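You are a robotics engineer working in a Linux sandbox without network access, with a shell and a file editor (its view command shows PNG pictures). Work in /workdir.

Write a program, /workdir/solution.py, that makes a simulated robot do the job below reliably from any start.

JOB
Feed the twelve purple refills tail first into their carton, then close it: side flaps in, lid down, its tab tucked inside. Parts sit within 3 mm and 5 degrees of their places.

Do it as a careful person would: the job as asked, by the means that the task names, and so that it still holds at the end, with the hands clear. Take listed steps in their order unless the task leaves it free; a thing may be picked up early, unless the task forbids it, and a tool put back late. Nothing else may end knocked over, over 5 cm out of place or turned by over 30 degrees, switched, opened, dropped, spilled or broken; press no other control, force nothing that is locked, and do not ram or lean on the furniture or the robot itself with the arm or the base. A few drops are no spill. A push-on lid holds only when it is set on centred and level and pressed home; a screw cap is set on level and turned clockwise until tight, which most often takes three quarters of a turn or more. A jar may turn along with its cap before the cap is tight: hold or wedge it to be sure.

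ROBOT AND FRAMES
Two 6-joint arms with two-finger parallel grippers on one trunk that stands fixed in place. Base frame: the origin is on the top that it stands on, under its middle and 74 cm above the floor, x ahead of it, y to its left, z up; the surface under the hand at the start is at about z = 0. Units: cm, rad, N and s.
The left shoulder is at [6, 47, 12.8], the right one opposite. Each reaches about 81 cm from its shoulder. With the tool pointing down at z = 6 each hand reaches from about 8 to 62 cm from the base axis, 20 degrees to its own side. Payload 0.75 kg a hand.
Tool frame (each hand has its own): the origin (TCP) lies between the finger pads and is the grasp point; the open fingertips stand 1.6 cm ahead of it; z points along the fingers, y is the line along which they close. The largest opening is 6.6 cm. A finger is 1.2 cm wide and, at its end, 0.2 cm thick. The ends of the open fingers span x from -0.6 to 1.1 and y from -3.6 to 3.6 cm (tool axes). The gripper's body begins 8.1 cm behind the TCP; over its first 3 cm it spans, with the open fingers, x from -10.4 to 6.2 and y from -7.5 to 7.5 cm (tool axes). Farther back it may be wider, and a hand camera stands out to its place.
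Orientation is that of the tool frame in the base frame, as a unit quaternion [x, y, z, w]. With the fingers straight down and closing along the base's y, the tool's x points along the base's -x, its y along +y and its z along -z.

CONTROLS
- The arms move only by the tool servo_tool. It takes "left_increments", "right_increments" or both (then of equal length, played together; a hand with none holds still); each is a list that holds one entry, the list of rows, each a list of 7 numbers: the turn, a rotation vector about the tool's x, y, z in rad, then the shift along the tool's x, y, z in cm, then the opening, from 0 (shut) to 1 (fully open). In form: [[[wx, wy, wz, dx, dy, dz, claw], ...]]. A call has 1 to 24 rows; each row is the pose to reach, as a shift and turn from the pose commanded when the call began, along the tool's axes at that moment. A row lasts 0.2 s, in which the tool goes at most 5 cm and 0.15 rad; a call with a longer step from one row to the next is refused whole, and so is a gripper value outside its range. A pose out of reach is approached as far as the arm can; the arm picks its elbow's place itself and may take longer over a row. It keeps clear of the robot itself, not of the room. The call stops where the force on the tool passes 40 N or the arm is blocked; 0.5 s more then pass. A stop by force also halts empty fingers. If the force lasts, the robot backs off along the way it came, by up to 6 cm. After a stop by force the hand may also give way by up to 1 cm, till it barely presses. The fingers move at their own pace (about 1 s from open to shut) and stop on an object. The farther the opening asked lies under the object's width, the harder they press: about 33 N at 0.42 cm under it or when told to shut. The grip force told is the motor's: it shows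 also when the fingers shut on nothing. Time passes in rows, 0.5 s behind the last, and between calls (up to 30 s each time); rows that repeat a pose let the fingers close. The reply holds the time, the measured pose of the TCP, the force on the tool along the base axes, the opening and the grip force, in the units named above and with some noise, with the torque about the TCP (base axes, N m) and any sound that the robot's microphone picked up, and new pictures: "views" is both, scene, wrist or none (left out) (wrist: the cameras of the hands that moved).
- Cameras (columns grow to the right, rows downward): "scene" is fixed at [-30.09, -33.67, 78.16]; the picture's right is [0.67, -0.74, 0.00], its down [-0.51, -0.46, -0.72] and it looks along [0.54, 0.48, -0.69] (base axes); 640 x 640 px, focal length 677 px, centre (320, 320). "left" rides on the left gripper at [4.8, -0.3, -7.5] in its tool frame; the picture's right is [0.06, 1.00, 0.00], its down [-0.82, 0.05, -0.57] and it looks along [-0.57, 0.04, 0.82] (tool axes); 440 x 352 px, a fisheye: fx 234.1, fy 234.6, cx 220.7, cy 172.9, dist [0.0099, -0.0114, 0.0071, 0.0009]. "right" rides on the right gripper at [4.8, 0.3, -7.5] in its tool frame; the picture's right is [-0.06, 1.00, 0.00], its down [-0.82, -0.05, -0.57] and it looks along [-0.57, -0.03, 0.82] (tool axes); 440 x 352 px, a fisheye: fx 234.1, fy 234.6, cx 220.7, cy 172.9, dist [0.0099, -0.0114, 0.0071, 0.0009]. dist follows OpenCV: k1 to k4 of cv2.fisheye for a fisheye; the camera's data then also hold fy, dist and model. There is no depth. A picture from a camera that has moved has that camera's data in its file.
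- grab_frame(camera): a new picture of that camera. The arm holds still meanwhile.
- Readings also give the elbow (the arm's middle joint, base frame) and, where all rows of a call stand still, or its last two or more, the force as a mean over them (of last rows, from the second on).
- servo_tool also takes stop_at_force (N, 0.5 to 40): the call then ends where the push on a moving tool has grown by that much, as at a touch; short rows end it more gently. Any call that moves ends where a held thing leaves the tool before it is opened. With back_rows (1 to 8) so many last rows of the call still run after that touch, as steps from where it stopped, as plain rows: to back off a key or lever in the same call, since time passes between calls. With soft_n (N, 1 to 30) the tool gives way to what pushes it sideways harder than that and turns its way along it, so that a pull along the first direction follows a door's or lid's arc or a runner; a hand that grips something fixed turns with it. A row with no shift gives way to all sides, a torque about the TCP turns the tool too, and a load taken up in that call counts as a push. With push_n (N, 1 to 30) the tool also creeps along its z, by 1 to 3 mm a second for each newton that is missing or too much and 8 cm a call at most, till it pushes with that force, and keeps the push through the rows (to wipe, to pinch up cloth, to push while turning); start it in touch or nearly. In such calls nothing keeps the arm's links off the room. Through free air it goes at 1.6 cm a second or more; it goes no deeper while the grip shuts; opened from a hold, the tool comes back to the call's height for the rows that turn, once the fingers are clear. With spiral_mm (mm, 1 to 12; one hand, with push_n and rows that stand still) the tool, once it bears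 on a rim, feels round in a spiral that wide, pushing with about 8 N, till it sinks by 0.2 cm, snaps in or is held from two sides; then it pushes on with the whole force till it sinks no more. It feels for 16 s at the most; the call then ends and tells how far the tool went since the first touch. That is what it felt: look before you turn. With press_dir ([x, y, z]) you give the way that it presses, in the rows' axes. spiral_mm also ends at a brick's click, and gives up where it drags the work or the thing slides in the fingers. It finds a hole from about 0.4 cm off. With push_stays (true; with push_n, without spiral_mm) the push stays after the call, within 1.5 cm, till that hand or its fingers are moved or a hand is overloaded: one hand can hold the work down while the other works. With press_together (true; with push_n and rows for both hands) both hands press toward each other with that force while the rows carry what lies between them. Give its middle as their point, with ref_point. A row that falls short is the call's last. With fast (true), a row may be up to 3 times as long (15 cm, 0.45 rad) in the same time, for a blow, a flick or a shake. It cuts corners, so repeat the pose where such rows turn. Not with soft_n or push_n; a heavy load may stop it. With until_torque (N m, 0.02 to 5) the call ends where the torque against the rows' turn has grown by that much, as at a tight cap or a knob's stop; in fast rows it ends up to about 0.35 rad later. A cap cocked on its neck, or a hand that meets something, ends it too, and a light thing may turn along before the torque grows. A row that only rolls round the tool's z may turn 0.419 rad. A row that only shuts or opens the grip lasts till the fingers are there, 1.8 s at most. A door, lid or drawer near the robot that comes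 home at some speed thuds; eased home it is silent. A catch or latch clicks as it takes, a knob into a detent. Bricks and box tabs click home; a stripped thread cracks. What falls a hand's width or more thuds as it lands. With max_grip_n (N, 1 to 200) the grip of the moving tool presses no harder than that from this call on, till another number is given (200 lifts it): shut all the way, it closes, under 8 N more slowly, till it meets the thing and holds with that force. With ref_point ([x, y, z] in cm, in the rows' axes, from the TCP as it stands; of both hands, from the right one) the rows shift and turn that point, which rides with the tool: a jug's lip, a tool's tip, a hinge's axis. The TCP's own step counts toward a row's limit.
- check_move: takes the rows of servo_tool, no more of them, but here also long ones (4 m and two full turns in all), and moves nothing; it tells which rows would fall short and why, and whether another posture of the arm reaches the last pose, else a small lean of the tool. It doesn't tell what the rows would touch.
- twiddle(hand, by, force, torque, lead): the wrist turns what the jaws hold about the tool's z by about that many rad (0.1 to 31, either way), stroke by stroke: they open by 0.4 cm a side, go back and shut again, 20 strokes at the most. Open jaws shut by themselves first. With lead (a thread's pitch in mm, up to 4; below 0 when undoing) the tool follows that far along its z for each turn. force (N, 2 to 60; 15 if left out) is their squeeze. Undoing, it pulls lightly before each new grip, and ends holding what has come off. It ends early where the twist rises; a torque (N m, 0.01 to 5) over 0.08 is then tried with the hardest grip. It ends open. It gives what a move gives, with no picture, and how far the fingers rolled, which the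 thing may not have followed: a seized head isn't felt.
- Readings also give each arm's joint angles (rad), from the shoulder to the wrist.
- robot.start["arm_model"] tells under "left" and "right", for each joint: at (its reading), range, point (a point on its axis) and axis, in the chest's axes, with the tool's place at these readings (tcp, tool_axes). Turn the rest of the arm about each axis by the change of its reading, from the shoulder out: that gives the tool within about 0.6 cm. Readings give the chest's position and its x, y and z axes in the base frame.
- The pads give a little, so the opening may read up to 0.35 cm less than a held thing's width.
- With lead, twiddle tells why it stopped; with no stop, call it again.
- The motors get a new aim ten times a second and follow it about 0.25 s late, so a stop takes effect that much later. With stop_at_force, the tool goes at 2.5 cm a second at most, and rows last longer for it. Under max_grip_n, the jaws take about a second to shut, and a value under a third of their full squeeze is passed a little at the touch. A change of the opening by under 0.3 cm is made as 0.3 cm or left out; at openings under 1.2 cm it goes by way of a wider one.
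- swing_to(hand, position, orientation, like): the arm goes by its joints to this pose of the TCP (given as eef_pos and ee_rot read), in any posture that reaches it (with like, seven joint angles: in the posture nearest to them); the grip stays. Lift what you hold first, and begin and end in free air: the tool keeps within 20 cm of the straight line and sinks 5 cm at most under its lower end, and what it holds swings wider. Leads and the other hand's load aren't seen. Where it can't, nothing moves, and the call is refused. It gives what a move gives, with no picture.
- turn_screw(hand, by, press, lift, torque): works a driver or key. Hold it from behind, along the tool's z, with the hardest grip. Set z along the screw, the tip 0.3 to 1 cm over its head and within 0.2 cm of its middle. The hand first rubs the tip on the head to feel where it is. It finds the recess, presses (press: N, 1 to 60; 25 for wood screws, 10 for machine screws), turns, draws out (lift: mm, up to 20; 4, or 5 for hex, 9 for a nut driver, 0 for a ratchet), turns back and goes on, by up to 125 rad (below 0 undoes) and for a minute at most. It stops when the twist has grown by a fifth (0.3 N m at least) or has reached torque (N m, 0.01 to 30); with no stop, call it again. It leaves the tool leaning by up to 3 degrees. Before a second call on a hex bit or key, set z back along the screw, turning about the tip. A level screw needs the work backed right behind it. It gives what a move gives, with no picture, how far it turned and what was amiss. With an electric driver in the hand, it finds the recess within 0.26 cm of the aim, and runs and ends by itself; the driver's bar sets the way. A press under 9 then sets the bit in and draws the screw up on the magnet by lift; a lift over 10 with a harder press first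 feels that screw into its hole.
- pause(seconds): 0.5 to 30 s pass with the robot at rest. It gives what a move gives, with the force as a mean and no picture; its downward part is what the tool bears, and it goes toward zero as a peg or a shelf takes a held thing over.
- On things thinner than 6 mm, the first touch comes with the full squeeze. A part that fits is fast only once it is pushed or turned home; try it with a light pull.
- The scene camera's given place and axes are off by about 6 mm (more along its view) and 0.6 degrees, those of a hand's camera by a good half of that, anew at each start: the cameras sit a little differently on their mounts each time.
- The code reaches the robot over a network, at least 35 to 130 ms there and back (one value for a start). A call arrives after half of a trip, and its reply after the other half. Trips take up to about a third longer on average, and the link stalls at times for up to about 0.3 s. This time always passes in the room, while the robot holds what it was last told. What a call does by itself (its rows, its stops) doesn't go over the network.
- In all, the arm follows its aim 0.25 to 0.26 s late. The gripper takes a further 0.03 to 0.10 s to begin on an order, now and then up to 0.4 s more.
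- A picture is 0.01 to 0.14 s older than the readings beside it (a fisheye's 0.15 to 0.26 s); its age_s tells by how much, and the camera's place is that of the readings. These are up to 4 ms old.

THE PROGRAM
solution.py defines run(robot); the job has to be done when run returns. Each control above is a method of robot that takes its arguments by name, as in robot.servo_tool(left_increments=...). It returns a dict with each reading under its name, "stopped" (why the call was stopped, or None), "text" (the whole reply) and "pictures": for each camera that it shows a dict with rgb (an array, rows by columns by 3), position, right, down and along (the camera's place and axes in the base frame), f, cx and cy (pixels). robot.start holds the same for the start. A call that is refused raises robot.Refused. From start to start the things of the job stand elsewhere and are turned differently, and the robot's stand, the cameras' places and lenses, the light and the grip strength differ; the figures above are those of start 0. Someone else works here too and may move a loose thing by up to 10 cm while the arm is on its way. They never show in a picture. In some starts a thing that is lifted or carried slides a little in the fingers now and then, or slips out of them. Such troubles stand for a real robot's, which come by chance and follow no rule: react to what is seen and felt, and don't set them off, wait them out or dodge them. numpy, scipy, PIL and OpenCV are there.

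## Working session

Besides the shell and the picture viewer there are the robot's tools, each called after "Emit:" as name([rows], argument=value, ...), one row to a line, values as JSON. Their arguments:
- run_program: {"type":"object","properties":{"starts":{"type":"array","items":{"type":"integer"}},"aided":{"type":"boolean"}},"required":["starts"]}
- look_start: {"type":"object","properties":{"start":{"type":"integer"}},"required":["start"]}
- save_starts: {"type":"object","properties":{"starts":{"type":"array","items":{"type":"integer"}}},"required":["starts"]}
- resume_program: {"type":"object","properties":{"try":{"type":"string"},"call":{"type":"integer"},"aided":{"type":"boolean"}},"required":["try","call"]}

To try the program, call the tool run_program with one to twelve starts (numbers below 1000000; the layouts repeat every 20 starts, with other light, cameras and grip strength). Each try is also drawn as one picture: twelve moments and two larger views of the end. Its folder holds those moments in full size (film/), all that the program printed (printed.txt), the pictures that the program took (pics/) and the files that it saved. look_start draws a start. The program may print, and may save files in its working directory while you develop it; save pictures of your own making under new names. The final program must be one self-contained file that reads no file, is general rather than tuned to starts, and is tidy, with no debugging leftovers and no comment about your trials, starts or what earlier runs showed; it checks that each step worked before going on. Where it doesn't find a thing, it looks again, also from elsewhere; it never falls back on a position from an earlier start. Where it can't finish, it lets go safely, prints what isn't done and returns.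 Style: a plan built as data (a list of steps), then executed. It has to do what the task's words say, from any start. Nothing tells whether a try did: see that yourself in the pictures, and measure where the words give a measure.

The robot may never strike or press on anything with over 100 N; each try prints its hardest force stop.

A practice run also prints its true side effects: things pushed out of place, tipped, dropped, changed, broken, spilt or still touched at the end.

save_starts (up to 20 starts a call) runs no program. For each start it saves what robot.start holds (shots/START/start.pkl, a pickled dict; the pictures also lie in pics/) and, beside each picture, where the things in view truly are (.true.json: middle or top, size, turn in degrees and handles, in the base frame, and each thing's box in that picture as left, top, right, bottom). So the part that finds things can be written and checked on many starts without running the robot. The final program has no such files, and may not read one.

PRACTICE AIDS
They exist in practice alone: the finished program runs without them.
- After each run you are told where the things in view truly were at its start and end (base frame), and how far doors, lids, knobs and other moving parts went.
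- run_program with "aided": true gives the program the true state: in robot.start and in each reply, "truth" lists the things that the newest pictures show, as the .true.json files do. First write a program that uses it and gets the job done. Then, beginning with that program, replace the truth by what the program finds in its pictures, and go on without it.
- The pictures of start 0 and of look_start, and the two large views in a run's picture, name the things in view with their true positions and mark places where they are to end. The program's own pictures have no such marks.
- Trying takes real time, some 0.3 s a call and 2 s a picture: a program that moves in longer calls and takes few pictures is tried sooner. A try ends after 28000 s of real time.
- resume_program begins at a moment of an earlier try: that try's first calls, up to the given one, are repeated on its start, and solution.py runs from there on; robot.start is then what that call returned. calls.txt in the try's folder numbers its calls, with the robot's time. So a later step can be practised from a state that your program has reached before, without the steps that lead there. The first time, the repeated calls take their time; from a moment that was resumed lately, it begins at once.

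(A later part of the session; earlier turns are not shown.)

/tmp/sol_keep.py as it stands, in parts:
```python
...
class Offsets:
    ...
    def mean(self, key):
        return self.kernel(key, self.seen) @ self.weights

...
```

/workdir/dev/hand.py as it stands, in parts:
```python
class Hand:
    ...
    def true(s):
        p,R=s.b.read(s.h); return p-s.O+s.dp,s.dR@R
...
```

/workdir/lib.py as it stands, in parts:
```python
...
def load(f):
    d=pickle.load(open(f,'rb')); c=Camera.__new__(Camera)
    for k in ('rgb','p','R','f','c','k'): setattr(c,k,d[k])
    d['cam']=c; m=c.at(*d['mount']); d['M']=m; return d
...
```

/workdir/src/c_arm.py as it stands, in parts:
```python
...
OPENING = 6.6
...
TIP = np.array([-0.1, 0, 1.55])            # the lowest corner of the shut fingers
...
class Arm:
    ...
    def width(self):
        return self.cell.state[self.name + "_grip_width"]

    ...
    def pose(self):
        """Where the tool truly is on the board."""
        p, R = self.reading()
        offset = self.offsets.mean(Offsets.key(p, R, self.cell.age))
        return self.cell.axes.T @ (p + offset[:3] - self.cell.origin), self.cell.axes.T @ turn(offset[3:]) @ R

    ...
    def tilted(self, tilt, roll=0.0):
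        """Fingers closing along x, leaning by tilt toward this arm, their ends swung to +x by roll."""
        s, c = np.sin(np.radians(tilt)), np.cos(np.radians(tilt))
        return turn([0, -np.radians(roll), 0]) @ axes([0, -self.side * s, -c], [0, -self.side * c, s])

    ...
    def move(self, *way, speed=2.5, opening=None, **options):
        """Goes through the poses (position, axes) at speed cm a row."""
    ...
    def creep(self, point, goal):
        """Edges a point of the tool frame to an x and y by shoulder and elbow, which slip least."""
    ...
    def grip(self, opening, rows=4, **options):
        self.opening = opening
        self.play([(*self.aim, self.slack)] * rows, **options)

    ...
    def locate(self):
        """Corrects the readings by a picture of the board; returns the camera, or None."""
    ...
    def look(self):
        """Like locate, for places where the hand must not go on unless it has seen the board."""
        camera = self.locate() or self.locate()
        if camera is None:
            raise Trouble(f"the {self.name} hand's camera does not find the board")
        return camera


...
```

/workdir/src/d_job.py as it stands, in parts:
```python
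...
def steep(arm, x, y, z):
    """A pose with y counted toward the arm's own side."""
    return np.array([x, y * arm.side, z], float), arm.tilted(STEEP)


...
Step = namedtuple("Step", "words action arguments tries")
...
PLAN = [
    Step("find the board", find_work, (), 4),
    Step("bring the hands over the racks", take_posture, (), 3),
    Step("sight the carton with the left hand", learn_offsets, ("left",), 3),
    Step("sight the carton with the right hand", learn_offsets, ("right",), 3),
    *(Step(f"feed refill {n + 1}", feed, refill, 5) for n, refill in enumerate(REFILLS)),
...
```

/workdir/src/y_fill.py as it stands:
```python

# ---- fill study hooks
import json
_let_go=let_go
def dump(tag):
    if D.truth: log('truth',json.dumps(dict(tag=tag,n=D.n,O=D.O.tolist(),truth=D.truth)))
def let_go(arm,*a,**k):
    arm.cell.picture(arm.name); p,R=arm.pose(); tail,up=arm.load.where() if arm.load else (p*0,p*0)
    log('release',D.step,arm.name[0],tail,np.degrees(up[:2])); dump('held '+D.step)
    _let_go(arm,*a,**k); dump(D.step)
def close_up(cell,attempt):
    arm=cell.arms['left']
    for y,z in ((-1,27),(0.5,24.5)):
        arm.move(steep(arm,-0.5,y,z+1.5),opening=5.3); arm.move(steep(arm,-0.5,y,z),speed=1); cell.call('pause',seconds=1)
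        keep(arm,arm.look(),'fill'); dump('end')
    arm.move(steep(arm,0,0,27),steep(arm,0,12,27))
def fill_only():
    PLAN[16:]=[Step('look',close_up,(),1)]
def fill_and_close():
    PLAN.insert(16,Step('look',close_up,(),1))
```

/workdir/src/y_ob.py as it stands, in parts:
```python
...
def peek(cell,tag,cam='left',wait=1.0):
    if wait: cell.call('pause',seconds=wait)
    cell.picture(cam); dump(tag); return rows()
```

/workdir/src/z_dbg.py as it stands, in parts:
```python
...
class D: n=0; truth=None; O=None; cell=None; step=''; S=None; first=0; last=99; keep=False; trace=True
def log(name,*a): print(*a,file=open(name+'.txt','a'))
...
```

```bash
cd /workdir; cat runs/064*/kick.txt; python3 fs.py steps runs/064_start1384 | head -40; cat src/e44.py; cat st.sh
```

```text
start 122333 223334
v 1 x -2.49 top 0.6 345556 455566 -> 123344 123345
v 2 x -2.50 top 0.6 345677 455677 -> 123455 123455
v 3 x -2.51 top 0.6 345677 345678 -> 123455 123455
v 4 x -2.51 top 0.6 345677 345678 -> 123455 123456
v 5 x -2.50 top 0.6 345678 345778 -> 123455 123456
v 6 x -2.53 top 0.6 345678 345678 -> 123455 123456
v 7 x -2.46 top 0.6 345678 345678 -> 123455 123456
v 8 x -2.48 top 0.6 345678 345778 -> 123455 123456
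v 10 x -2.50 top 0.6 345678 345778 -> ffffff ffffff
v 3 x -2.54 top 0.6 ffffU1 fffU12 -> ffffff ffffff
v 4 x -2.49 top 0.6 ffffU1 fffU12 -> ffffff ffffff
v 5 x -2.50 top 0.6 ffffU1 fffU12 -> ffffff ffffff
v 6 x -2.39 top 0.7 ffffU1 fffU12 -> ffffff ffffff
v 7 x -2.49 top 0.6 ffffU1 fffU12 -> fffU12 ffU123
064_start1384
  start  t-0.0,0.0 L 1.9,1.3|89-3 1.4,1.1|88-4 0.9,1.1|88+1 0.3,1.2|87-1 -0.4,1.2|87-1 -0.9,1.2|87+2 R 1.7,1.3|88+1 1.2,1.2|88-2 0.6,1.2|87-4 0.0,1.2|87-1 -0.7,1.2|87+0 -1.2,1.3|86-2
  tilted  t0.6,0.2 L 2.2,1.2|87+7 1.7,1.1|86+5 1.1,1.1|85+6 0.5,1.1|85+5 -0.1,1.2|85+5 -0.7,1.1|84+6 R 2.0,1.4|86+8 1.4,1.3|85+5 0.9,1.3|85+4 0.2,1.2|85+5 -0.4,1.3|84+5 -1.0,1.3|84+4
  v1  t-0.1,0.0 L 1.9,1.2|89-2 1.4,1.1|88-3 0.8,1.1|87+0 0.3,1.2|87+0 -0.3,1.2|86+1 -0.9,1.2|86+4 R 1.7,1.3|89+0 1.1,1.3|88+0 0.6,1.3|87-2 -0.1,1.2|87+1 -0.6,1.2|86-1 -1.2,1.3|85-1
  tilted  t0.6,0.2 L 2.2,1.1|87+8 1.7,1.1|86+4 1.2,1.1|85+5 0.6,1.1|84+4 0.1,1.1|83+4 -0.5,1.1|83+7 R 2.0,1.4|86+7 1.5,1.3|85+6 0.9,1.3|85+4 0.3,1.2|84+4 -0.2,1.3|83+3 -0.8,1.3|83+2
  v2  t-0.1,0.1 L 1.9,1.2|89-3 1.4,1.1|88-3 0.8,1.2|87-1 0.3,1.2|86+0 -0.2,1.2|85+1 -0.8,1.1|85+5 R 1.7,1.3|89+0 1.2,1.3|88+0 0.6,1.3|87-2 0.0,1.2|86+0 -0.5,1.2|85-1 -1.1,1.3|85-3
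  tilted  t0.6,0.2 L 2.2,1.1|87+10 1.7,1.1|86+6 1.2,1.1|85+6 0.7,1.1|84+5 0.1,1.1|83+5 -0.4,1.1|83+8 R 2.0,1.4|87+9 1.5,1.4|86+7 1.0,1.3|85+5 0.4,1.2|84+5 -0.2,1.3|83+3 -0.8,1.3|82+2
  v3  t-0.1,0.0 L 1.9,1.2|89-2 1.4,1.1|88-2 0.9,1.2|87-2 0.3,1.2|86-1 -0.2,1.2|85+1 -0.7,1.2|85+5 R 1.7,1.3|89+0 1.2,1.3|88+0 0.6,1.3|87-1 0.1,1.2|86+0 -0.5,1.2|85-2 -1.1,1.2|85-3
  tilted  t0.6,0.1 L 2.2,1.2|87+4 1.7,1.1|86+2 1.2,1.1|85+2 0.7,1.2|84+2 0.1,1.2|83+3 -0.4,1.1|83+5 R 2.0,1.4|87+4 1.5,1.3|86+3 1.0,1.3|85+2 0.4,1.2|84+2 -0.2,1.2|83+1 -0.8,1.3|82+0
  v4  t-0.1,0.0 L 1.9,1.2|89-2 1.4,1.1|88-2 0.9,1.2|87-2 0.3,1.2|86-1 -0.2,1.2|85+1 -0.7,1.1|85+5 R 1.7,1.3|89+0 1.2,1.3|88-1 0.7,1.3|87-1 0.1,1.2|86+0 -0.5,1.2|85-2 -1.1,1.2|84-3
  tilted  t0.6,0.2 L 2.2,1.1|87+10 1.7,1.1|86+7 1.2,1.1|85+5 0.7,1.1|84+4 0.1,1.1|83+5 -0.4,1.1|82+7 R 2.0,1.4|87+9 1.5,1.4|86+6 1.0,1.4|85+5 0.4,1.2|83+5 -0.1,1.3|83+3 -0.7,1.3|82+1
  v5  t-0.1,0.0 L 1.9,1.2|89-2 1.4,1.2|88-2 0.9,1.2|87-1 0.4,1.2|86-1 -0.2,1.2|85+1 -0.7,1.2|85+5 R 1.7,1.3|89+0 1.2,1.3|88-1 0.7,1.3|87-1 0.1,1.1|86+0 -0.5,1.2|85-1 -1.1,1.2|84-3
  tilted  t0.6,0.2 L 2.2,1.2|87+9 1.7,1.1|86+6 1.2,1.1|85+5 0.7,1.1|84+4 0.1,1.1|83+5 -0.4,1.1|82+7 R 2.0,1.4|87+8 1.5,1.4|86+6 1.0,1.3|85+5 0.4,1.2|84+5 -0.1,1.3|83+3 -0.7,1.3|82+1
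  v6  t-0.1,0.0 L 1.9,1.2|89-2 1.4,1.2|88-2 0.9,1.2|87-1 0.4,1.2|86-1 -0.2,1.2|85+1 -0.7,1.2|85+5 R 1.7,1.3|89+0 1.2,1.3|88-1 0.7,1.3|87-1 0.1,1.2|86+0 -0.5,1.2|85-1 -1.1,1.2|84-3
  tilted  t0.6,0.2 L 2.2,1.2|87+11 1.7,1.1|86+7 1.2,1.1|85+6 0.7,1.1|84+5 0.1,1.1|83+5 -0.4,1.1|82+7 R 2.0,1.4|87+9 1.5,1.4|86+7 1.0,1.3|85+5 0.4,1.2|84+5 -0.1,1.3|83+3 -0.7,1.3|82+2
  v7  t-0.1,0.0 L 1.9,1.2|89-2 1.4,1.2|88-2 0.9,1.2|87-1 0.4,1.2|86-1 -0.2,1.2|85+1 -0.7,1.2|85+5 R 1.7,1.3|89+0 1.2,1.3|88-1 0.7,1.3|87-1 0.1,1.1|86+0 -0.5,1.2|85-1 -1.0,1.2|84-3
  tilted  t0.6,0.3 L 2.2,1.1|87+14 1.7,1.1|86+10 1.2,1.1|85+8 0.7,1.1|84+6 0.2,1.1|83+7 -0.4,1.1|82+9 R 2.0,1.4|87+12 1.5,1.4|86+9 1.0,1.4|85+7 0.4,1.3|83+7 -0.1,1.3|83+5 -0.7,1.3|82+3
  v8  t-0.1,0.0 L 1.9,1.2|89-1 1.4,1.2|88-2 0.9,1.2|87-1 0.4,1.2|86-1 -0.2,1.2|85+1 -0.7,1.2|85+4 R 1.7,1.3|89-1 1.2,1.3|88-1 0.7,1.3|87-1 0.1,1.1|86+0 -0.5,1.2|85-1 -1.0,1.2|84-3
  tilted  t0.6,0.3 L 2.3,1.1|87+15 1.7,1.1|86+11 1.2,1.1|85+8 0.7,1.1|84+7 0.2,1.1|83+7 -0.4,1.1|82+9 R 2.1,1.4|87+13 1.5,1.4|86+10 1.0,1.4|85+8 0.4,1.3|83+7 -0.1,1.3|83+5 -0.7,1.3|82+3
  v10  t-0.1,0.0 L 0.8,1.2|96+179 0.3,1.2|95+179 -0.2,1.2|94+179 -0.7,1.2|93-180 -1.3,1.2|92-180 -1.8,1.2|91-179 R 0.6,1.3|96-180 0.1,1.3|95+179 -0.4,1.3|94+179 -1.0,1.1|93+179 -1.5,1.2|92+177 -2.0,1.3|91+176
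  tilted  t0.6,0.1 L 1.2,1.2|94+174 0.7,1.1|93+172 0.2,1.1|92+169 -0.4,1.2|91+158 -0.9,1.2|+61 -1.4,1.2|89+13 R 1.0,1.3|93+175 0.5,1.3|92+172 -0.1,1.3|91+165 -0.6,1.2|+138 -1.2,1.2|89+27 -1.7,1.3|88+10
  v3  t-0.1,0.0 L 0.8,1.2|96+179 0.3,1.1|95+179 -0.2,1.2|94+179 -0.7,1.2|93-180 -1.3,1.2|92-180 -1.8,1.2|91-179 R 0.6,1.3|96-180 0.1,1.3|95+179 -0.4,1.3|94+179 -1.0,1.2|93+179 -1.5,1.2|92+177 -2.0,1.3|91+176
  tilted  t0.6,0.3 L 1.2,1.1|94+166 0.7,1.0|93+162 0.2,1.1|92+154 -0.4,1.1|91+133 -0.9,1.1|+75 -1.4,1.1|89+32 R 1.0,1.4|93+166 0.5,1.4|92+160 -0.1,1.4|91+147 -0.6,1.3|+110 -1.2,1.3|89+49 -1.7,1.4|88+25
  v4  t-0.1,0.0 L 0.9,1.2|96+179 0.3,1.2|95+179 -0.2,1.2|94+179 -0.7,1.2|93+179 -1.3,1.3|92-180 -1.8,1.3|91-179 R 0.6,1.3|96-180 0.1,1.3|95-180 -0.4,1.3|94+179 -1.0,1.1|93-180 -1.5,1.2|92+179 -2.0,1.3|91+179
  tilted  t0.6,0.2 L 1.2,1.1|94+170 0.7,1.1|93+168 0.2,1.1|92+163 -0.4,1.1|91+148 -0.9,1.2|+69 -1.5,1.2|89+21 R 1.0,1.4|93+172 0.5,1.4|92+167 -0.1,1.4|91+159 -0.6,1.2|+123 -1.2,1.3|89+36 -1.7,1.4|88+16
  v5  t-0.1,0.0 L 0.9,1.2|96+178 0.3,1.1|95+179 -0.2,1.2|94+179 -0.7,1.2|93+179 -1.3,1.2|92-180 -1.8,1.2|91-180 R 0.6,1.3|96-180 0.1,1.3|95+179 -0.4,1.3|94+179 -1.0,1.2|93+179 -1.5,1.2|92+178 -2.0,1.3|91+178
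  tilted  t0.7,0.5 L 1.2,1.0|94+154 0.7,1.0|93+148 0.2,1.0|92+136 -0.3,1.0|91+114 -0.9,1.1|+81 -1.4,1.1|89+51^0.3 R 1.0,1.5|93+154 0.5,1.5|92+144 -0.1,1.5|91+127 -0.6,1.3|+99 -1.1,1.4|89+65 -1.7,1.4|88+42
  v6  t-0.1,-0.1 L 0.9,1.3|96+178 0.3,1.2|95+179 -0.2,1.3|94+179 -0.7,1.3|93-180 -1.3,1.3|92-180 -1.8,1.3|91-180 R 0.6,1.2|96-180 0.1,1.2|95-180 -0.4,1.2|94-180 -1.0,1.1|93+179 -1.5,1.1|92+178 -2.0,1.2|91+179
  tilted  t0.6,0.1 L 1.2,1.2|94+168 0.7,1.1|93+165 0.2,1.2|92+159 -0.4,1.2|91+140 -0.9,1.2|+71 -1.5,1.2|89+27 R 1.0,1.3|93+170 0.5,1.3|92+164 -0.1,1.3|91+153 -0.6,1.2|+114 -1.2,1.2|89+42 -1.7,1.3|88+20
  v7  t-0.1,0.0 L 1.4,1.3|93+178 0.8,1.2|92+179 0.3,1.3|91+179 -0.2,1.3|-1 -0.8,1.3|89+0 -1.3,1.3|88+0 R 1.1,1.2|92-180 0.6,1.2|91+179 0.1,1.2|+179 -0.5,1.1|89+0 -1.0,1.1|88-1 -1.5,1.2|87-1
LOW=[((-7.5,-13,5),(6.5,-2.7,19)),((-4.5,-30,6),(4.5,-7.5,27))]
def jaws(arm,x,y,z,roll,w=OPENING): return fingertip(arm,arm.tilted(STEEP,roll),x,y,z-RIM,w)
def corners(a):
    p,R=a.pose(); c=R[:,1]*np.sign(R[0,1]); w=a.width()
    return 'F%s B%s w%.2f %.0fN f%s'%(p+R@TIP-c*w/2,p+R@TIP+c*w/2,w,a.cell.state[a.name+'_gripper_force'],np.array(a.cell.state[a.name+'_wrist_force']).round(0))
def vice(cell,attempt):
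    L,R=cell.arms.values()
    L.move(steep(L,0,0,27),opening=5.3); L.look()
    def see(tag): ob(L,tag+' '+corners(R))
    R.move(steep(R,-0.7,14,22),opening=OPENING); R.locate()
    R.move(jaws(R,-4,8,9,4)); R.locate(); R.move(jaws(R,-4.0,5.2,6.9,4),speed=.8); R.locate(); R.settle(jaws(R,-4.0,5.2,6.9,4),.1,3); see('outside')
    R.move(jaws(R,-4.0,3.1,6.8,4),speed=.5); R.locate(); R.settle(jaws(R,-4.0,3.1,6.8,4),.1,2); see('around')
    R.move(jaws(R,-3.9,3.1,6.0,11),speed=.2); R.locate(); R.settle(jaws(R,-3.9,3.1,6.0,11),.1,2); see('rolled')
    R.grip(5.5,8,max_grip_n=6); see('6N'); R.grip(5.0,8,max_grip_n=20); see('20N'); CARTON.extend(LOW); state_of(cell,17)
def shove(cell,attempt):
    L,R=cell.arms.values()
    at=lambda x:(np.array([x,3.0,17.8]),L.tilted(FLAT))
    L.move(steep(L,0,9,27),opening=OPENING); L.move((np.array([0,8,18.5]),L.tilted(FLAT))); L.locate(); L.move(at(0),speed=.7); L.locate(); L.settle(at(0),.1,3)
    for s in (1,-1):
        for d in (1.0,1.3,1.6,2.0):
            L.glide(at(s*d),OPENING,pressing=True); ob(L,'push %.1f at %.2f'%(s*d,L.pose()[0][0]),('scene',))
        L.move(at(0),speed=.2); ob(L,'back',('scene',))
PLAN[16:]=[Step('vice',vice,(),1),Step('shove',shove,(),1)]
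#!/bin/sh
# st.sh run stepnumber -> src/s_state.py ; prints the call number
f=$(ls /workdir/runs/$1/state_$2_*.txt); echo $f
sed 's/^STATE [0-9]* /D.S=/' $f > /workdir/src/s_state.py
```

```bash
cd /workdir; cat > sim1.py <<'EOF'
import numpy as np,sys
from scipy.optimize import isotonic_regression
rng=np.random.default_rng(0)
L=18.;G=981*1.5/L
def project(h,v,half,wall):
    # inelastic contacts along a chain, h descending
    for _ in range(6):
        for s in (0,1):
            a,b=h[:,s:-1:2],h[:,s+1::2]; pen=np.maximum(0,half-(a-b)); a+=pen/2; b-=pen/2
        h[:,0]=np.minimum(h[:,0],wall); h[:,-1]=np.maximum(h[:,-1],-wall)
def settle(h,v,t,half,wall,alpha,tc,lift,T=1.6,dt=0.002):
    for _ in range(int(T/dt)):
        th=(h-t)/L; a=G*L*(th-alpha*np.clip((th+2*tc*v/L)/lift,-1,1))
        v=v+a*dt; n=h+v*dt; project(n,v,half,wall); v=(n-h)/dt; h=n
    return h
def touching(h,half,wall,s):
    g=h if s>0 else -h[:,::-1]
    m=np.cumprod(np.c_[g[:,:1]>wall-0.01,(g[:,:-1]-g[:,1:])<half+0.01],1)
    return m if s>0 else m[:,::-1]
def trial(pitch,bias,tc,vs,n=200,N=6,th=0.39,alpha=1.25,kicks=16):
    t=bias+pitch*(2.5-np.arange(N))+rng.normal(0,.06,(n,N)); h=np.tile(2.07-th*np.arange(N),(n,1)).astype(float); out=[]
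    h=settle(h,h*0,t,th,2.07,np.radians(alpha),tc,np.radians(.3),.5)
    for k in range(kicks):
        s=1 if k%2==0 else -1
        v=-s*touching(h,th,2.07,s)*vs(k,n)[:,None]
        h=settle(h,v,t,th,2.07,np.radians(alpha),tc,np.radians(.3))
        out.append((abs(h-t).max(1)<.2).mean())
    return out
if __name__=='__main__':
  for pitch in (.65,.6,.56):
    for tc in (.005,.01,.02):
        print('pitch',pitch,'tc',tc,end=' : ')
        for v0 in (5,6,7,8,9,10):
            o=trial(pitch,0,tc,lambda k,n:v0*(1+rng.normal(0,.12,n)),n=100)
            print('v%g %.2f/%.2f'%(v0,o[0],o[-1]),end='  ')
        print(flush=True)
EOF
time python3 sim1.py
```

```text
pitch 0.65 tc 0.005 : v5 0.00/0.00  v6 0.00/0.03  v7 0.00/0.05  v8 0.00/0.06  v9 0.01/0.05  v10 0.00/0.00  
pitch 0.65 tc 0.01 : v5 0.00/0.00  v6 0.00/0.01  v7 0.02/0.07  v8 0.00/0.05  v9 0.00/0.03  v10 0.00/0.01  
pitch 0.65 tc 0.02 : v5 0.00/0.00  v6 0.00/0.00  v7 0.00/0.05  v8 0.00/0.06  v9 0.01/0.04  v10 0.02/0.08  
pitch 0.6 tc 0.005 : v5 0.00/0.02  v6 0.03/0.36  v7 0.03/0.67  v8 0.02/0.50  v9 0.01/0.09  v10 0.00/0.00  
pitch 0.6 tc 0.01 : v5 0.00/0.02  v6 0.05/0.46  v7 0.26/0.89  v8 0.16/0.89  v9 0.07/0.62  v10 0.00/0.17  
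pitch 0.6 tc 0.02 : v5 0.00/0.00  v6 0.03/0.22  v7 0.31/0.87  v8 0.33/0.91  v9 0.18/0.86  v10 0.03/0.42  
pitch 0.56 tc 0.005 : v5 0.00/0.04  v6 0.03/0.65  v7 0.03/0.88  v8 0.01/0.65  v9 0.01/0.18  v10 0.00/0.00  
pitch 0.56 tc 0.01 : v5 0.01/0.04  v6 0.14/0.75  v7 0.28/0.98  v8 0.10/0.97  v9 0.05/0.72  v10 0.00/0.21  
pitch 0.56 tc 0.02 : v5 0.00/0.00  v6 0.10/0.62  v7 0.54/0.97  v8 0.54/0.99  v9 0.18/0.94  v10 0.10/0.77  
real	1m46.283s
user	1m44.355s
sys	0m0.188s
```

```bash
cd /workdir; python3 - <<'EOF'
import json,glob
f=sorted(glob.glob('shots/0/pics/*scene*.true.json')+glob.glob('shots/0/*scene*.true.json')+glob.glob('pics/*scene*.true.json'))[0]
T=json.load(open(f)); T=T if isinstance(T,list) else T.get('things',T)
seen=set()
for t in T:
    if t['name'] not in seen: seen.add(t['name']); print({k:v for k,v in t.items() if k not in('box',)})
EOF
ls runs | tail -30; ls v | head -50
```

```text
{'name': 'purple ink refill', 'centre': [14.8, 14.0, 10.3], 'size': [18.0, 2.7, 0.4], 'yaw': 180.0, 'tilt': 90, 'foot_top_z': [1.3, 19.3]}
{'name': 'purple ink carton tuck tab', 'centre': [23.4, 0.5, 24.1], 'handles': [[23.6, 0.5, 24.6]], 'moves': 'turns', 'axis': [0.0, -1.0, 0.0], 'pivot': [23.2, 0.5, 23.5], 'now': 12.0, 'shut_open': [100.0, 0.0]}
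{'name': 'purple ink carton lid', 'centre': [22.0, 0.5, 21.7], 'handles': [[23.1, 0.5, 23.3]], 'moves': 'turns', 'axis': [0.0, 1.0, 0.0], 'pivot': [20.9, 0.5, 20.1], 'now': 122.0, 'shut_open': [0.0, 150.0]}
{'name': 'purple ink carton right flap', 'centre': [19.0, -2.7, 21.0], 'handles': [[18.8, -3.1, 21.7]], 'moves': 'turns', 'axis': [1.0, 0.0, 0.0], 'pivot': [18.8, -2.2, 20.1], 'now': 118.0, 'shut_open': [0.0, 140.0]}
{'name': 'purple ink carton left flap', 'centre': [19.0, 3.6, 21.1], 'handles': [[18.8, 3.9, 21.7]], 'moves': 'turns', 'axis': [-1.0, 0.0, 0.0], 'pivot': [18.8, 3.2, 20.1], 'now': 112.0, 'shut_open': [0.0, 140.0]}
048_start1747
048_start3013
048_start3136
049_start3013
049_start3136
050_start3013
051_start3013
052_start1021
052_start1384
052_start3013
053_start1021
053_start3013
054_start1021
054_start3013
055_start1021
056_start1021
057_start1021
057_start1384
057_start3013
058_start1021
058_start1384
058_start3013
059_start1021
059_start1626
059_start3013
060_start1021
061_start1021
062_start1021
063_start1021
064_start1384
a.png
b.png
frames.pkl
rect.pkl
sheet.pkl
```

```bash
cd /workdir; python3 - <<'EOF'
import json,glob
seen=set()
for f in glob.glob('runs/064*/truth.txt')+glob.glob('runs/057_start1021/truth.txt'):
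  for l in open(f):
    for t in json.loads(l)['truth']:
        if t['name'] not in seen and 'flap' not in t['name']: seen.add(t['name']); print({k:v for k,v in t.items() if k not in('box',)})
EOF
python3 fs.py end runs/057_start1021 runs/057_start3013 runs/057_start1384 runs/059_start1021; python3 fs.py steps runs/063_start1021 | cut -c1-260; cat tv.py
```

```text
{'name': 'purple ink refill', 'centre': [18.4, -0.7, 10.5], 'size': [18.0, 2.7, 0.4], 'yaw': 179.0, 'tilt': 87, 'foot_top_z': [1.5, 19.5]}
{'name': 'purple ink carton tuck tab', 'centre': [23.3, 0.5, 24.2], 'handles': [[23.5, 0.5, 24.7]], 'moves': 'turns', 'axis': [-0.02, -1.0, 0.0], 'pivot': [23.1, 0.5, 23.6], 'now': 12.0, 'shut_open': [100.0, 0.0]}
{'name': 'purple ink carton lid', 'centre': [22.0, 0.5, 21.7], 'handles': [[23.0, 0.5, 23.4]], 'moves': 'turns', 'axis': [0.02, 1.0, 0.0], 'pivot': [20.9, 0.5, 20.1], 'now': 120.3, 'shut_open': [0.0, 150.0]}
{'name': 'purple ink refill carton', 'centre': [18.9, 0.5, 10.7], 'size': [5.4, 4.7, 18.8], 'yaw': -90.0, 'tilt': 0, 'foot_top_z': [1.3, 20.1]}
057_start1021
   t-0.1,0.0 L 1.9,1.3|88-1 1.4,1.3|87-2 0.9,1.3|87-1 0.4,1.2|86+0 -0.2,1.1|85+3 -0.8,1.1|85+3 R 1.7,1.2|88-1 1.2,1.2|87-2 0.7,1.2|86-2 0.2,1.2|85-3 -0.5,1.2|85-4 -1.9,1.3|+176
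057_start3013
   t-0.1,0.1 L 1.9,1.2|89-3 1.4,1.2|88-1 0.9,1.2|87+0 0.4,0.9|87+1 -0.3,1.2|87+0 -0.9,1.1|87+3 R 1.7,1.3|89+0 1.2,1.3|88+0 0.7,1.3|87+0 0.0,1.2|87+1 -0.6,1.3|87+1 -1.8,1.3|+179
057_start1384
   t-0.0,0.0 L 1.9,1.3|89-3 1.4,1.1|88-4 0.9,1.1|88+1 0.3,1.2|87-1 -0.4,1.2|87-1 -0.9,1.2|87+2 R 1.7,1.3|88+1 1.2,1.2|88-2 0.6,1.2|87-4 0.0,1.2|87-1 -0.7,1.2|87+0 -1.2,1.3|86-2
059_start1021
   t-0.1,0.0 L 1.9,1.2|-2 1.3,1.2|-4 0.7,1.0|-1 -0.1,1.1|+177 -0.7,1.1|-177 -1.3,1.2|-1 R 1.7,1.2|-16 1.1,1.3|+0 0.4,1.0|-1 -0.3,1.3|+178 -1.0,1.3|-175 -1.8,1.3|+179
063_start1021
  outside F[-3.96 -5.07  7.09] B[ 2.59 -5.06  7.56] w6.57 0N f[ 2.  5. -0.] o[-0.77 -6.    8.56] c0.0,0.1 t-0.1,0.0 L 1.9,1.2|-2 1.3,1.2|-4 0.7,1.0|-1 -0.1,1.1|+177 -0.7,1.1|-177 -1.3,1.2|-1 R 1.7,1.2|-16 1.1,1.3|+0 0.4,1.0|-1 -0.3,1.3|+178 -1.0,1.3|-175 -1.8,
  around F[-3.73 -3.    6.92] B[ 2.77 -3.04  7.4 ] w6.51 0N f[ 1. -7.  8.] o[-0.58 -3.95  8.41] c0.0,1.1 t-0.0,1.1 L 2.0,0.1|+173 1.4,0.1|-4 -1.2,0.1|+1 R 0.0,0.0|+176 -0.6,0.0|-1 1.8,2.3|+1 1.1,2.4|+0 0.8,0.1|-1 0.4,2.1|-1 -0.3,2.4|+173 -1.0,2.4|+9 -1.7,2.4|-
  rolled F[-4.01 -3.11  6.  ] B[ 2.48 -3.1   7.2 ] w6.60 1N f[ 1.  6. -3.] o[-0.99 -4.03  7.83] c0.0,1.2 t-0.0,1.2 L 1.3,0.1|+1 R 2.0,0.0|+0 -0.6,0.0|+2 -1.3,0.0|+0 1.7,2.4|+0 1.1,2.5|+0 0.8,0.2|-1 0.4,2.1|+0 -0.1,0.1|+176 -0.3,2.5|+173 -1.0,2.5|-1 -1.7,2.5|+0
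  6N F[-3.66 -3.04  6.17] B[ 1.66 -2.98  7.19] w5.42 1N f[ 0.  5. -2.] o[-1.23 -3.93  7.91] c0.3,1.2 t0.2,1.2 L  R 2.3,0.0|+170 1.6,0.0|+175 -1.0,0.0|-179 2.0,2.4|+1 1.4,2.5|-180 1.1,0.2|+179 0.7,2.2|+179 0.2,0.1|+176 0.0,2.5|+178 -0.4,0.1|-180 -0.7,2.5|-177 -
  20N F[-3.55 -3.09  6.18] B[ 1.44 -3.04  7.11] w5.08 1N f[-2.  2. -3.] o[-1.27 -3.99  7.88] c0.4,1.2 t0.4,1.2 L  R 2.4,0.0|+0 1.8,0.0|+1 -0.8,0.0|+1 2.1,2.4|+1 1.5,2.5|+1 1.2,0.2|+0 0.8,2.2|+11 0.4,0.1|+21 0.1,2.5|+2 -0.2,0.1|+1 -0.6,2.5|+1 -1.3,2.5|+0
  push 1.0 at 0.86 o[-1.27 -3.99  7.94] c0.4,1.2 t0.4,1.2 L  R 2.4,0.0|-1 1.8,0.0|+0 -0.8,0.0|+1 2.1,2.4|+1 1.5,2.5|+1 1.2,0.2|+1 0.8,2.2|+0 0.4,0.1|+0 0.1,2.5|+0 -0.2,0.1|+1 -0.6,2.5|+1
  push 1.3 at 1.11 o[-1.27 -3.99  7.96] c0.5,1.2 t0.6,1.2 L  R 2.5,0.0|89-1 1.9,0.0|89-1 -0.7,0.0|89-1 2.2,2.4|89-1 1.6,2.5|89-1 1.3,0.2|89-1 0.9,2.2|89-1 0.5,0.1|89-1 0.2,2.5|89-1 -0.1,0.1|89-1 -0.5,2.5|89-1
  push 1.6 at 1.32 o[-1.27 -3.99  7.98] c0.6,1.2 t0.8,1.2 L  R 2.6,0.0|89+0 2.1,0.0|88+0 0.2,0.0|88+0 -0.4,0.0|87+1 2.4,2.4|88+0 1.9,2.5|88+0 1.5,0.2|88+0 1.1,2.1|88+0 0.7,0.1|88-1 0.5,2.5|88-1 -0.2,2.5|87+1 -0.8,2.5|86+0
  push 2.0 at 1.47 o[-1.27 -3.99  7.99] c0.7,1.2 t1.0,1.2 L -0.4,0.1|87+2 R 2.6,0.0|88+2 2.1,0.0|88+1 0.2,0.0|87+1 2.4,2.4|88+2 1.9,2.5|87+1 1.6,0.2|87+1 1.2,2.1|87+1 0.8,0.1|87+0 0.5,2.5|87+1 -0.2,2.5|87+2 -0.7,2.5|86+1
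  back o[-1.26 -3.99  8.02] c0.4,1.2 t0.3,1.2 L -0.9,0.1|-179 R 2.4,0.0|+0 1.7,0.0|+176 -0.3,0.0|-179 2.1,2.4|-178 1.5,2.5|+0 1.2,0.2|+1 0.8,2.1|+0 0.3,0.1|-2 0.1,2.5|+179 -0.7,2.4|-177
  push -1.0 at -0.41 o[-1.26 -3.99  8.04] c0.4,1.2 t0.3,1.2 L -0.9,0.1|+1 R 2.4,0.0|+0 1.7,0.0|+0 -0.2,0.0|+1 2.1,2.4|+2 1.5,2.5|+1 1.2,0.2|+1 0.8,2.1|+1 0.3,0.1|+0 0.1,2.5|+0 -0.6,2.4|+3
  push -1.3 at -0.66 o[-1.26 -3.99  8.05] c0.4,1.2 t0.3,1.2 L -0.9,0.1|+1 R 2.4,0.0|+0 1.7,0.0|+1 -0.2,0.0|+1 2.1,2.4|+1 1.5,2.5|+1 1.2,0.2|+1 0.8,2.1|+1 0.3,0.1|+1 0.1,2.5|+1 -0.6,2.4|+2
  push -1.6 at -0.99 o[-1.26 -3.99  8.06] c0.4,1.2 t0.3,1.2 L -0.9,0.1|+1 R 2.4,0.0|+0 1.8,0.0|+1 -0.2,0.0|+1 2.1,2.4|+1 1.5,2.5|+1 1.2,0.2|+1 0.8,2.1|+1 0.3,0.1|+1 0.1,2.5|+1 -0.6,2.4|+2
  push -2.0 at -1.22 o[-1.26 -3.99  8.07] c0.3,1.2 t0.1,1.3 L -0.9,0.1|91-180 R 2.3,0.0|91+179 1.7,0.0|91-180 -0.3,0.0|91-180 2.1,2.4|91-180 1.4,2.5|91-180 1.1,0.2|91-180 0.7,2.2|91-180 0.3,0.1|91-180 0.0,2.5|91-180 -0.7,2.4|91-180
  back o[-1.25 -3.96  8.09] c0.6,1.2 t0.5,1.2 L -1.1,0.1|92-179 R 1.2,0.0|94+177 -0.6,0.0|93-176 1.8,0.1|95+173 1.6,2.4|95-178 1.0,2.5|94-179 0.7,0.2|94-180 0.3,2.1|94-180 -0.1,0.1|94-180 -0.4,2.5|93-180
exec(open('lib.py').read())
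ims=[]
for f in sys.argv[1:]:
    d=load(f); c=d['cam']; im=ortho(c,[0,0,19.5],[0,-1,0],[-1,0,0],(-3,3),(-2.8,2.8),.0125).astype(float)
    im=(255*np.clip(im/np.percentile(im,97),0,1)**.7).astype(np.uint8)
    for x in range(-2,3): r=int((2.8-x)/.0125); cv2.line(im,(0,r),(12,r),(255,255,0),1)
    ims.append(label(im,f[5:-4]))
grid(ims,min(4,len(ims)))
```

View /workdir/start0/pics/000_scene.png

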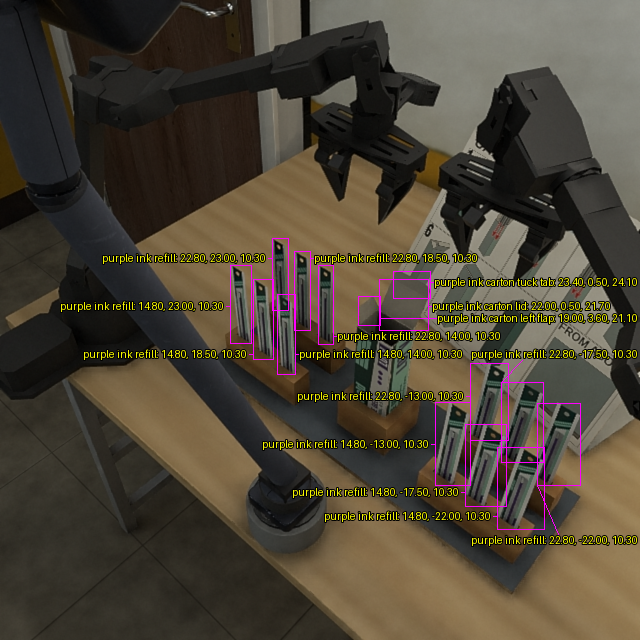

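```bash
cd /workdir; which gcc cc g++ clang; python3 -c "import numba" ; for r in 057_start1021 057_start1384; do python3 fs.py held runs/$r | cut -c1-230; done; ls runs/057_start1021 | head -30
```

```text
057_start1021
   held l [ 1.43 -1.27  4.54] [1.55 0.53] ['1.8,-1.2,13.5|88+12']
  1  t-0.0,-0.1 L 1.7,1.3|87+1 R 
   held r [1.25 1.18 4.25] [ 1.34 -0.17] ['1.4,1.2,13.2|89-1']
  2  t-0.0,0.0 L 1.8,1.2|87+0 R 1.6,1.2|87-4
   held l [ 0.97 -1.27  3.55] [-0.01  0.31] ['1.0,-1.3,12.6|90+46']
  3  t-0.0,0.0 L 1.9,1.3|88+0 0.8,1.3|-176 R 1.7,1.2|87-2
   held r [0.76 1.22 3.67] [ 0.32 -0.24] ['0.8,1.2,12.6|90-28']
  4  t-0.0,0.0 L 1.9,1.3|88+0 1.4,1.2|87+2 R 1.7,1.2|87-2 1.1,1.2|86-6
   held l [ 0.43 -1.29  3.39] [-0.05  0.46] ['0.4,-1.3,12.4|90+61']
  5  t-0.0,-0.1 L 1.9,1.3|88+0 1.4,1.3|87+2 0.8,1.3|86+5 R 1.7,1.1|87-2 1.2,1.1|87-5
   held r [0.17 1.28 3.43] [ 0.1  -0.15] ['0.2,1.2,12.3|90-23']
  6 c0.1,0.0 t-0.0,0.0 L 1.4,1.3|87-1 0.8,1.3|87+0 R 1.7,1.2|88+1 1.2,1.2|87-2 0.1,1.2|-1
   held l [-0.25 -1.28  3.22] [0.07 0.21] ['-0.2,-1.3,12.2|90-98']
  7  t-0.0,-0.1 L 2.0,1.3|88-1 1.5,1.3|87-1 0.9,1.4|87+0 -0.2,1.3|+0 R 1.7,1.1|88+1 1.2,1.2|87-2 0.6,1.1|87-1
   held r [-0.46  1.21  3.32] [-0.15  0.03] ['-0.5,1.3,12.3|90-86']
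  8  t-0.0,0.0 L 2.0,1.2|88-1 1.4,1.2|87-1 0.9,1.2|87+0 0.4,1.1|86+0 R 1.7,1.3|88+1 1.2,1.3|87-2 0.7,1.3|86-1 0.1,1.2|85-6
   held l [-0.85 -1.23  3.33] [0.09 0.41] ['-0.9,-1.2,12.4|90+62']
  9  t-0.0,-0.1 L 1.9,1.4|88+0 1.4,1.3|87-1 0.9,1.4|87+0 0.4,1.3|86+1 -1.0,1.2|-175 R 1.7,1.1|88+0 1.2,1.2|87-1 0.7,1.1|86-1 0.1,1.1|85-5
   held r [-1.06  1.17  3.17] [-0.05 -0.05] ['-1.1,1.2,12.1|90-84']
  10  t-0.0,0.0 L 1.9,1.3|88-1 1.4,1.2|87-2 0.9,1.2|87-1 0.4,1.2|86-1 -0.2,1.1|86+3 R 1.7,1.2|88-1 1.2,1.3|87-2 0.7,1.3|86-2 0.1,1.3|86-3 -1.1,1.3|-3
   held l [-1.47 -1.2   3.58] [ 0.02 -0.12] ['-1.5,-1.2,12.5|90-71']
  11  t-0.1,-0.1 L 1.9,1.3|88-1 1.4,1.3|87-1 0.9,1.4|87+0 0.4,1.3|86+0 -0.1,1.2|85+4 -1.6,1.2|-176 R 1.7,1.1|88-1 1.2,1.2|87-1 0.7,1.2|86-1 0.1,1.1|85-3 -0.5,1.1|85-3
   held r [-1.71  1.18  3.55] [ 0.2  -0.13] ['-1.7,1.2,12.6|90-34']
  12 c0.0,0.0 t-0.1,0.0 L 1.4,1.3|87-2 0.9,1.3|87-1 0.4,1.2|86+0 -0.2,1.1|85+3 -0.8,1.1|85+3 R 1.7,1.2|88-1 1.2,1.2|87-2 0.7,1.2|86-2 0.2,1.2|85-3 -0.5,1.2|85-4 -1.9,1.3|+176
  end c0.0,0.0 t-0.1,0.0 L 1.4,1.3|87-2 0.9,1.3|87-1 0.4,1.2|86+0 -0.2,1.1|85+3 -0.8,1.1|85+3 R 1.7,1.2|88-1 1.2,1.2|87-2 0.7,1.2|86-2 0.2,1.2|85-3 -0.5,1.2|85-4 -1.9,1.3|+176
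  end  t-0.1,0.0 L 1.9,1.3|88-1 1.4,1.3|87-2 0.9,1.3|87-1 0.4,1.2|86+0 -0.2,1.1|85+3 -0.8,1.1|85+3 R 1.7,1.2|88-1 1.2,1.2|87-2 0.7,1.2|86-2 0.2,1.2|85-3 -0.5,1.2|85-4 -1.9,1.3|+176
057_start1384
   held l [ 1.35 -1.24  4.8 ] [1.88 0.65] ['1.7,-1.2,13.7|88+25']
  1  t-0.0,-0.1 L 1.5,1.3|+0 R 
   held r [1.2  1.28 4.95] [ 1.65 -0.74] ['1.4,1.2,13.9|88-18']
  2  t-0.0,0.1 L 1.9,1.2|88+0 R 1.7,1.3|87-3
   held l [ 0.96 -1.21  3.59] [0.09 0.07] ['1.0,-1.1,12.5|90-73']
  3  t-0.0,-0.1 L 2.0,1.3|88-1 0.9,1.2|+0 R 1.7,1.1|87-3
   held r [0.79 1.21 3.51] [-0.19 -0.24] ['0.7,1.2,12.4|90-114']
  4  t-0.0,0.0 L 2.0,1.3|88-1 1.4,1.1|88-1 R 1.7,1.2|88-2 0.7,1.3|-3
   held l [ 0.44 -1.25  3.2 ] [0.15 0.35] ['0.5,-1.2,12.2|90+80']
  5  t-0.0,-0.1 L 2.0,1.3|89-1 1.4,1.2|88-3 0.5,1.2|+4 R 1.8,1.2|88+1 1.2,1.2|88-1
   held r [0.24 1.16 3.56] [ 0.05 -0.34] ['0.3,1.1,12.4|90-66']
  6  t-0.0,0.0 L 2.0,1.3|89-1 1.4,1.2|88-3 0.9,1.2|88+2 R 1.8,1.2|88+1 1.2,1.2|88-1 0.2,1.2|+174
   held l [-0.21 -1.26  3.34] [0.33 0.25] ['-0.1,-1.2,12.3|90+47']
  7  t-0.0,-0.1 L 2.0,1.3|89-2 1.4,1.2|88-2 0.9,1.2|88+3 -0.1,1.3|+0 R 1.8,1.2|88+1 1.2,1.1|88-1 0.6,1.1|88-4
   held r [-0.44  1.18  3.17] [-0.2  -0.16] ['-0.5,1.2,12.2|90-146']
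  8  t-0.0,-0.1 L 2.0,1.3|89-2 1.4,1.2|88-2 0.9,1.2|88+3 -0.2,1.3|-179 R 1.8,1.2|88+1 1.2,1.1|88-1 0.6,1.1|88-4 -0.5,1.0|+0
   held l [-0.85 -1.28  3.37] [0.   0.28] ['-0.9,-1.2,12.3|90+82']
  9  t-0.0,-0.1 L 2.0,1.3|89-2 1.4,1.2|88-2 0.9,1.2|88+3 -0.1,1.3|-1 -1.0,1.3|-176 R 1.8,1.2|88+1 1.2,1.1|88-1 0.6,1.1|87-4 -0.5,1.0|-180
   held r [-1.04  1.22  3.31] [ 0.15 -0.44] ['-1.1,1.2,12.2|90-36']
  10  t-0.0,0.0 L 1.9,1.3|89-3 1.4,1.1|88-4 0.9,1.1|88+1 0.2,1.2|87+0 -0.4,1.2|87-1 R 1.8,1.3|88+1 1.2,1.2|88-2 0.6,1.2|87-4 -0.1,1.1|87-1 -1.1,1.2|-1
   held l [-1.48 -1.19  3.82] [-0.04 -0.02] ['-1.5,-1.3,12.8|90+90']
  11  t-0.0,-0.1 L 1.9,1.3|89-2 1.4,1.2|88-2 0.9,1.2|88+3 0.3,1.3|87+1 -0.4,1.3|87+1 -1.5,1.3|-177 R 1.7,1.2|88+2 1.2,1.2|88-1 0.6,1.1|87-3 -0.1,1.0|87+0 -0.7,1.1|87+0
   held r [-1.64  1.26  3.64] [-0.07 -0.21] ['-1.7,1.3,12.7|90-71']
  12  t-0.0,0.0 L 1.9,1.3|89-3 1.4,1.1|88-4 0.9,1.1|88+1 0.3,1.2|87-1 -0.4,1.2|87-1 -0.9,1.2|87+2 R 1.7,1.3|88+1 1.2,1.2|88-2 0.6,1.2|87-4 0.0,1.2|87-1 -0.7,1.2|87+0 -1.2,1.3|86-2
  end  t-0.0,0.0 L 1.9,1.3|89-3 1.4,1.1|88-4 0.9,1.1|88+1 0.3,1.2|87-1 -0.4,1.2|87-1 -0.9,1.2|87+2 R 1.7,1.3|88+1 1.2,1.2|88-2 0.6,1.2|87-4 0.0,1.2|87-1 -0.7,1.2|87+0 -1.2,1.3|86-2
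  end  t-0.0,0.0 L 1.9,1.3|89-3 1.4,1.1|88-4 0.9,1.1|88+1 0.3,1.2|87-1 -0.4,1.2|87-1 -0.9,1.2|87+2 R 1.7,1.3|88+1 1.2,1.2|88-2 0.6,1.2|87-4 0.0,1.2|87-1 -0.7,1.2|87+0 -1.2,1.3|86-2
0447_l_fill.pkl
0451_l_fill.pkl
calls.txt
carry.txt
creep.txt
film
film.png
held.txt
locate.txt
log.txt
pics
printed.txt
release.txt
solution.py
state_16_443.txt
state_4_27.txt
truth.txtwhich: no gcc in (/usr/local/sbin:/usr/local/bin:/usr/sbin:/usr/bin:/sbin:/bin)
which: no cc in (/usr/local/sbin:/usr/local/bin:/usr/sbin:/usr/bin:/sbin:/bin)
which: no g++ in (/usr/local/sbin:/usr/local/bin:/usr/sbin:/usr/bin:/sbin:/bin)
which: no clang in (/usr/local/sbin:/usr/local/bin:/usr/sbin:/usr/bin:/sbin:/bin)
Traceback (most recent call last):
  File "<string>", line 1, in <module>
    import numba
ModuleNotFoundError: No module named 'numba'
```

```bash
cd /workdir; cat > src/e46.py <<'EOF'
LOW=[((-7.5,-13,5),(7.5,-2.7,22)),((-4.5,-30,6),(4.5,-7.5,27))]
def tong(arm,x,y,z,tilt=50):
    R=arm.tilted(tilt); return np.array([x,y*arm.side,z])-R@TIP,R
def top():
    t=[t for t in D.truth if t['name'].endswith('lid')][0]; c=[t for t in D.truth if t['name'].endswith('refill carton')]
    return 't%.1f,%.1f'%tuple((np.array(t['pivot'])-D.O-[2.1,0,0])[:2])+(' c%.1f'%(c[0]['centre'][0]-D.O[0]) if c else '')
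def kick(cell,attempt):
    L,R=cell.arms.values()
    L.move(steep(L,0,2,28),opening=5.3); L.look(); log('kick','start',peek(cell,'start'))
    R.move(steep(R,0,14,24),opening=OPENING); R.locate()
    R.move(tong(R,0,8,13)); R.locate(); R.move(tong(R,0,5.5,10),speed=1); R.locate(); R.settle(tong(R,0,5.5,10),.1,3)
    for z in (10,8.6):
        R.move(tong(R,0,0.6,z),speed=.5); R.settle(tong(R,0,0.6,z),.1,3)
        for x in (0,-.2,-.2,0.2,0.2,-.1,-.1,.1,.1):
            R.creep(TIP,[x,-0.6]); p,Q=R.pose(); tip=p+Q@TIP
            R.grip(4.6,2); a=peek(cell,'shut'); ta=top(); w=R.width(); f=cell.state['right_gripper_force']
            R.grip(5.8,2); b=peek(cell,'open')
            log('kick',tip,'w%.2f %.0fN'%(w,f),ta,a,'->',top(),b)
PLAN[16:]=[Step('kick',kick,(),1)]
EOF
./mk.sh a_geo.py b_board.py c_arm.py d_job.py z_dbg.py s_state.py y_fill.py y_ob.py e46.py
```

```text
(no output)
```

Emit:
resume_program(try="057_start1384", call=460, aided=true)

```text
start 1384: the program ran to its end; ended at 760 s after 191 calls; force stops 0; side effects: none; picture: runs/065_start1384/film.png
truly, at the start (base frame, cm): purple ink refill middle [14.8, 14.0, 10.3], turned -180.0 degrees; purple ink refill middle [22.8, 14.0, 10.3], turned -180.0 degrees; purple ink refill middle [14.8, 18.5, 10.3], turned -180.0 degrees; purple ink refill middle [22.8, 18.5, 10.3], turned -180.0 degrees; purple ink refill middle [14.8, 23.0, 10.3], turned -180.0 degrees; purple ink refill middle [22.8, 23.0, 10.3], turned -180.0 degrees; purple ink refill middle [14.8, -13.0, 10.3], turned -180.0 degrees; purple ink refill middle [22.8, -13.0, 10.3], turned -180.0 degrees; purple ink refill middle [14.8, -17.5, 10.3], turned -180.0 degrees; purple ink refill middle [22.8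, -17.5, 10.3], turned -180.0 degrees; purple ink refill middle [14.8, -22.0, 10.3], turned -180.0 degrees; purple ink refill middle [22.8, -22.0, 10.3], turned -180.0 degrees; purple ink carton tuck tab middle [23.4, 0.5, 24.1], turned to 12.0 degrees (shut 100.0, open 0.0); purple ink carton lid middle [22.0, 0.5, 21.7], turned to 122.0 degrees (shut 0.0, open 150.0); purple ink carton right flap middle [19.0, -2.7, 21.0], turned to 118.0 degrees (shut 0.0, open 140.0); purple ink carton left flap middle [18.9, 3.6, 21.1], turned to 112.0 degrees (shut 0.0, open 140.0)
truly, at the end (base frame, cm): purple ink refill middle [17.7, -0.7, 10.5], turned 0.0 degrees; purple ink refill middle [17.1, -0.7, 10.5], turned -2.0 degrees; purple ink refill middle [18.8, -0.6, 10.5], turned -1.0 degrees; purple ink refill middle [18.2, -0.7, 10.5], turned -1.0 degrees; purple ink refill middle [19.9, -0.7, 10.5], turned -4.0 degrees; purple ink refill middle [19.3, -0.6, 10.5], turned -2.0 degrees; purple ink refill middle [17.5, 1.8, 10.5], turned -2.0 degrees; purple ink refill middle [17.0, 1.8, 10.5], turned -2.0 degrees; purple ink refill middle [18.6, 1.8, 10.5], turned -1.0 degrees; purple ink refill middle [18.0, 1.7, 10.5], turned -2.0 degrees; purple ink refill middle [19.6, 1.8, 10.5], turned 0.0 degrees; purple ink refill middle [19.1, 1.8, 10.5], turned -1.0 degrees; purple ink refill carton middle [18.9, 0.6, 10.7], turned -90.0 degrees; purple ink carton tuck tab middle [23.3, 0.5, 24.3], turned to 12.0 degrees (shut 100.0, open 0.0); purple ink carton left flap middle [19.1, 3.6, 21.1], turned to 112.1 degrees (shut 0.0, open 140.0); purple ink carton lid middle [22.1, 0.5, 21.8], turned to 118.6 degrees (shut 0.0, open 150.0)
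truly, parts that move: purple ink carton tuck tab turns from 100 (shut) to 0 (open) degrees: 12 at the start, 12 to 12 on the way, 12 at the end; purple ink carton lid turns from 0 (shut) to 150 (open) degrees: 122 at the start, 118.6 to 122 on the way, 118.6 at the end; purple ink carton right flap turns from 0 (shut) to 140 (open) degrees: 118 at the start, 118 to 118.1 on the way, 118.1 at the end; purple ink carton left flap turns from 0 (shut) to 140 (open) degrees: 112 at the start, 112 to 112.1 on the way, 112.1 at the end
Done: twelve refills are in the carton, and it is closed.
lef 112.1 lid 118.6 tuc 12 [2.1 0. ]
```

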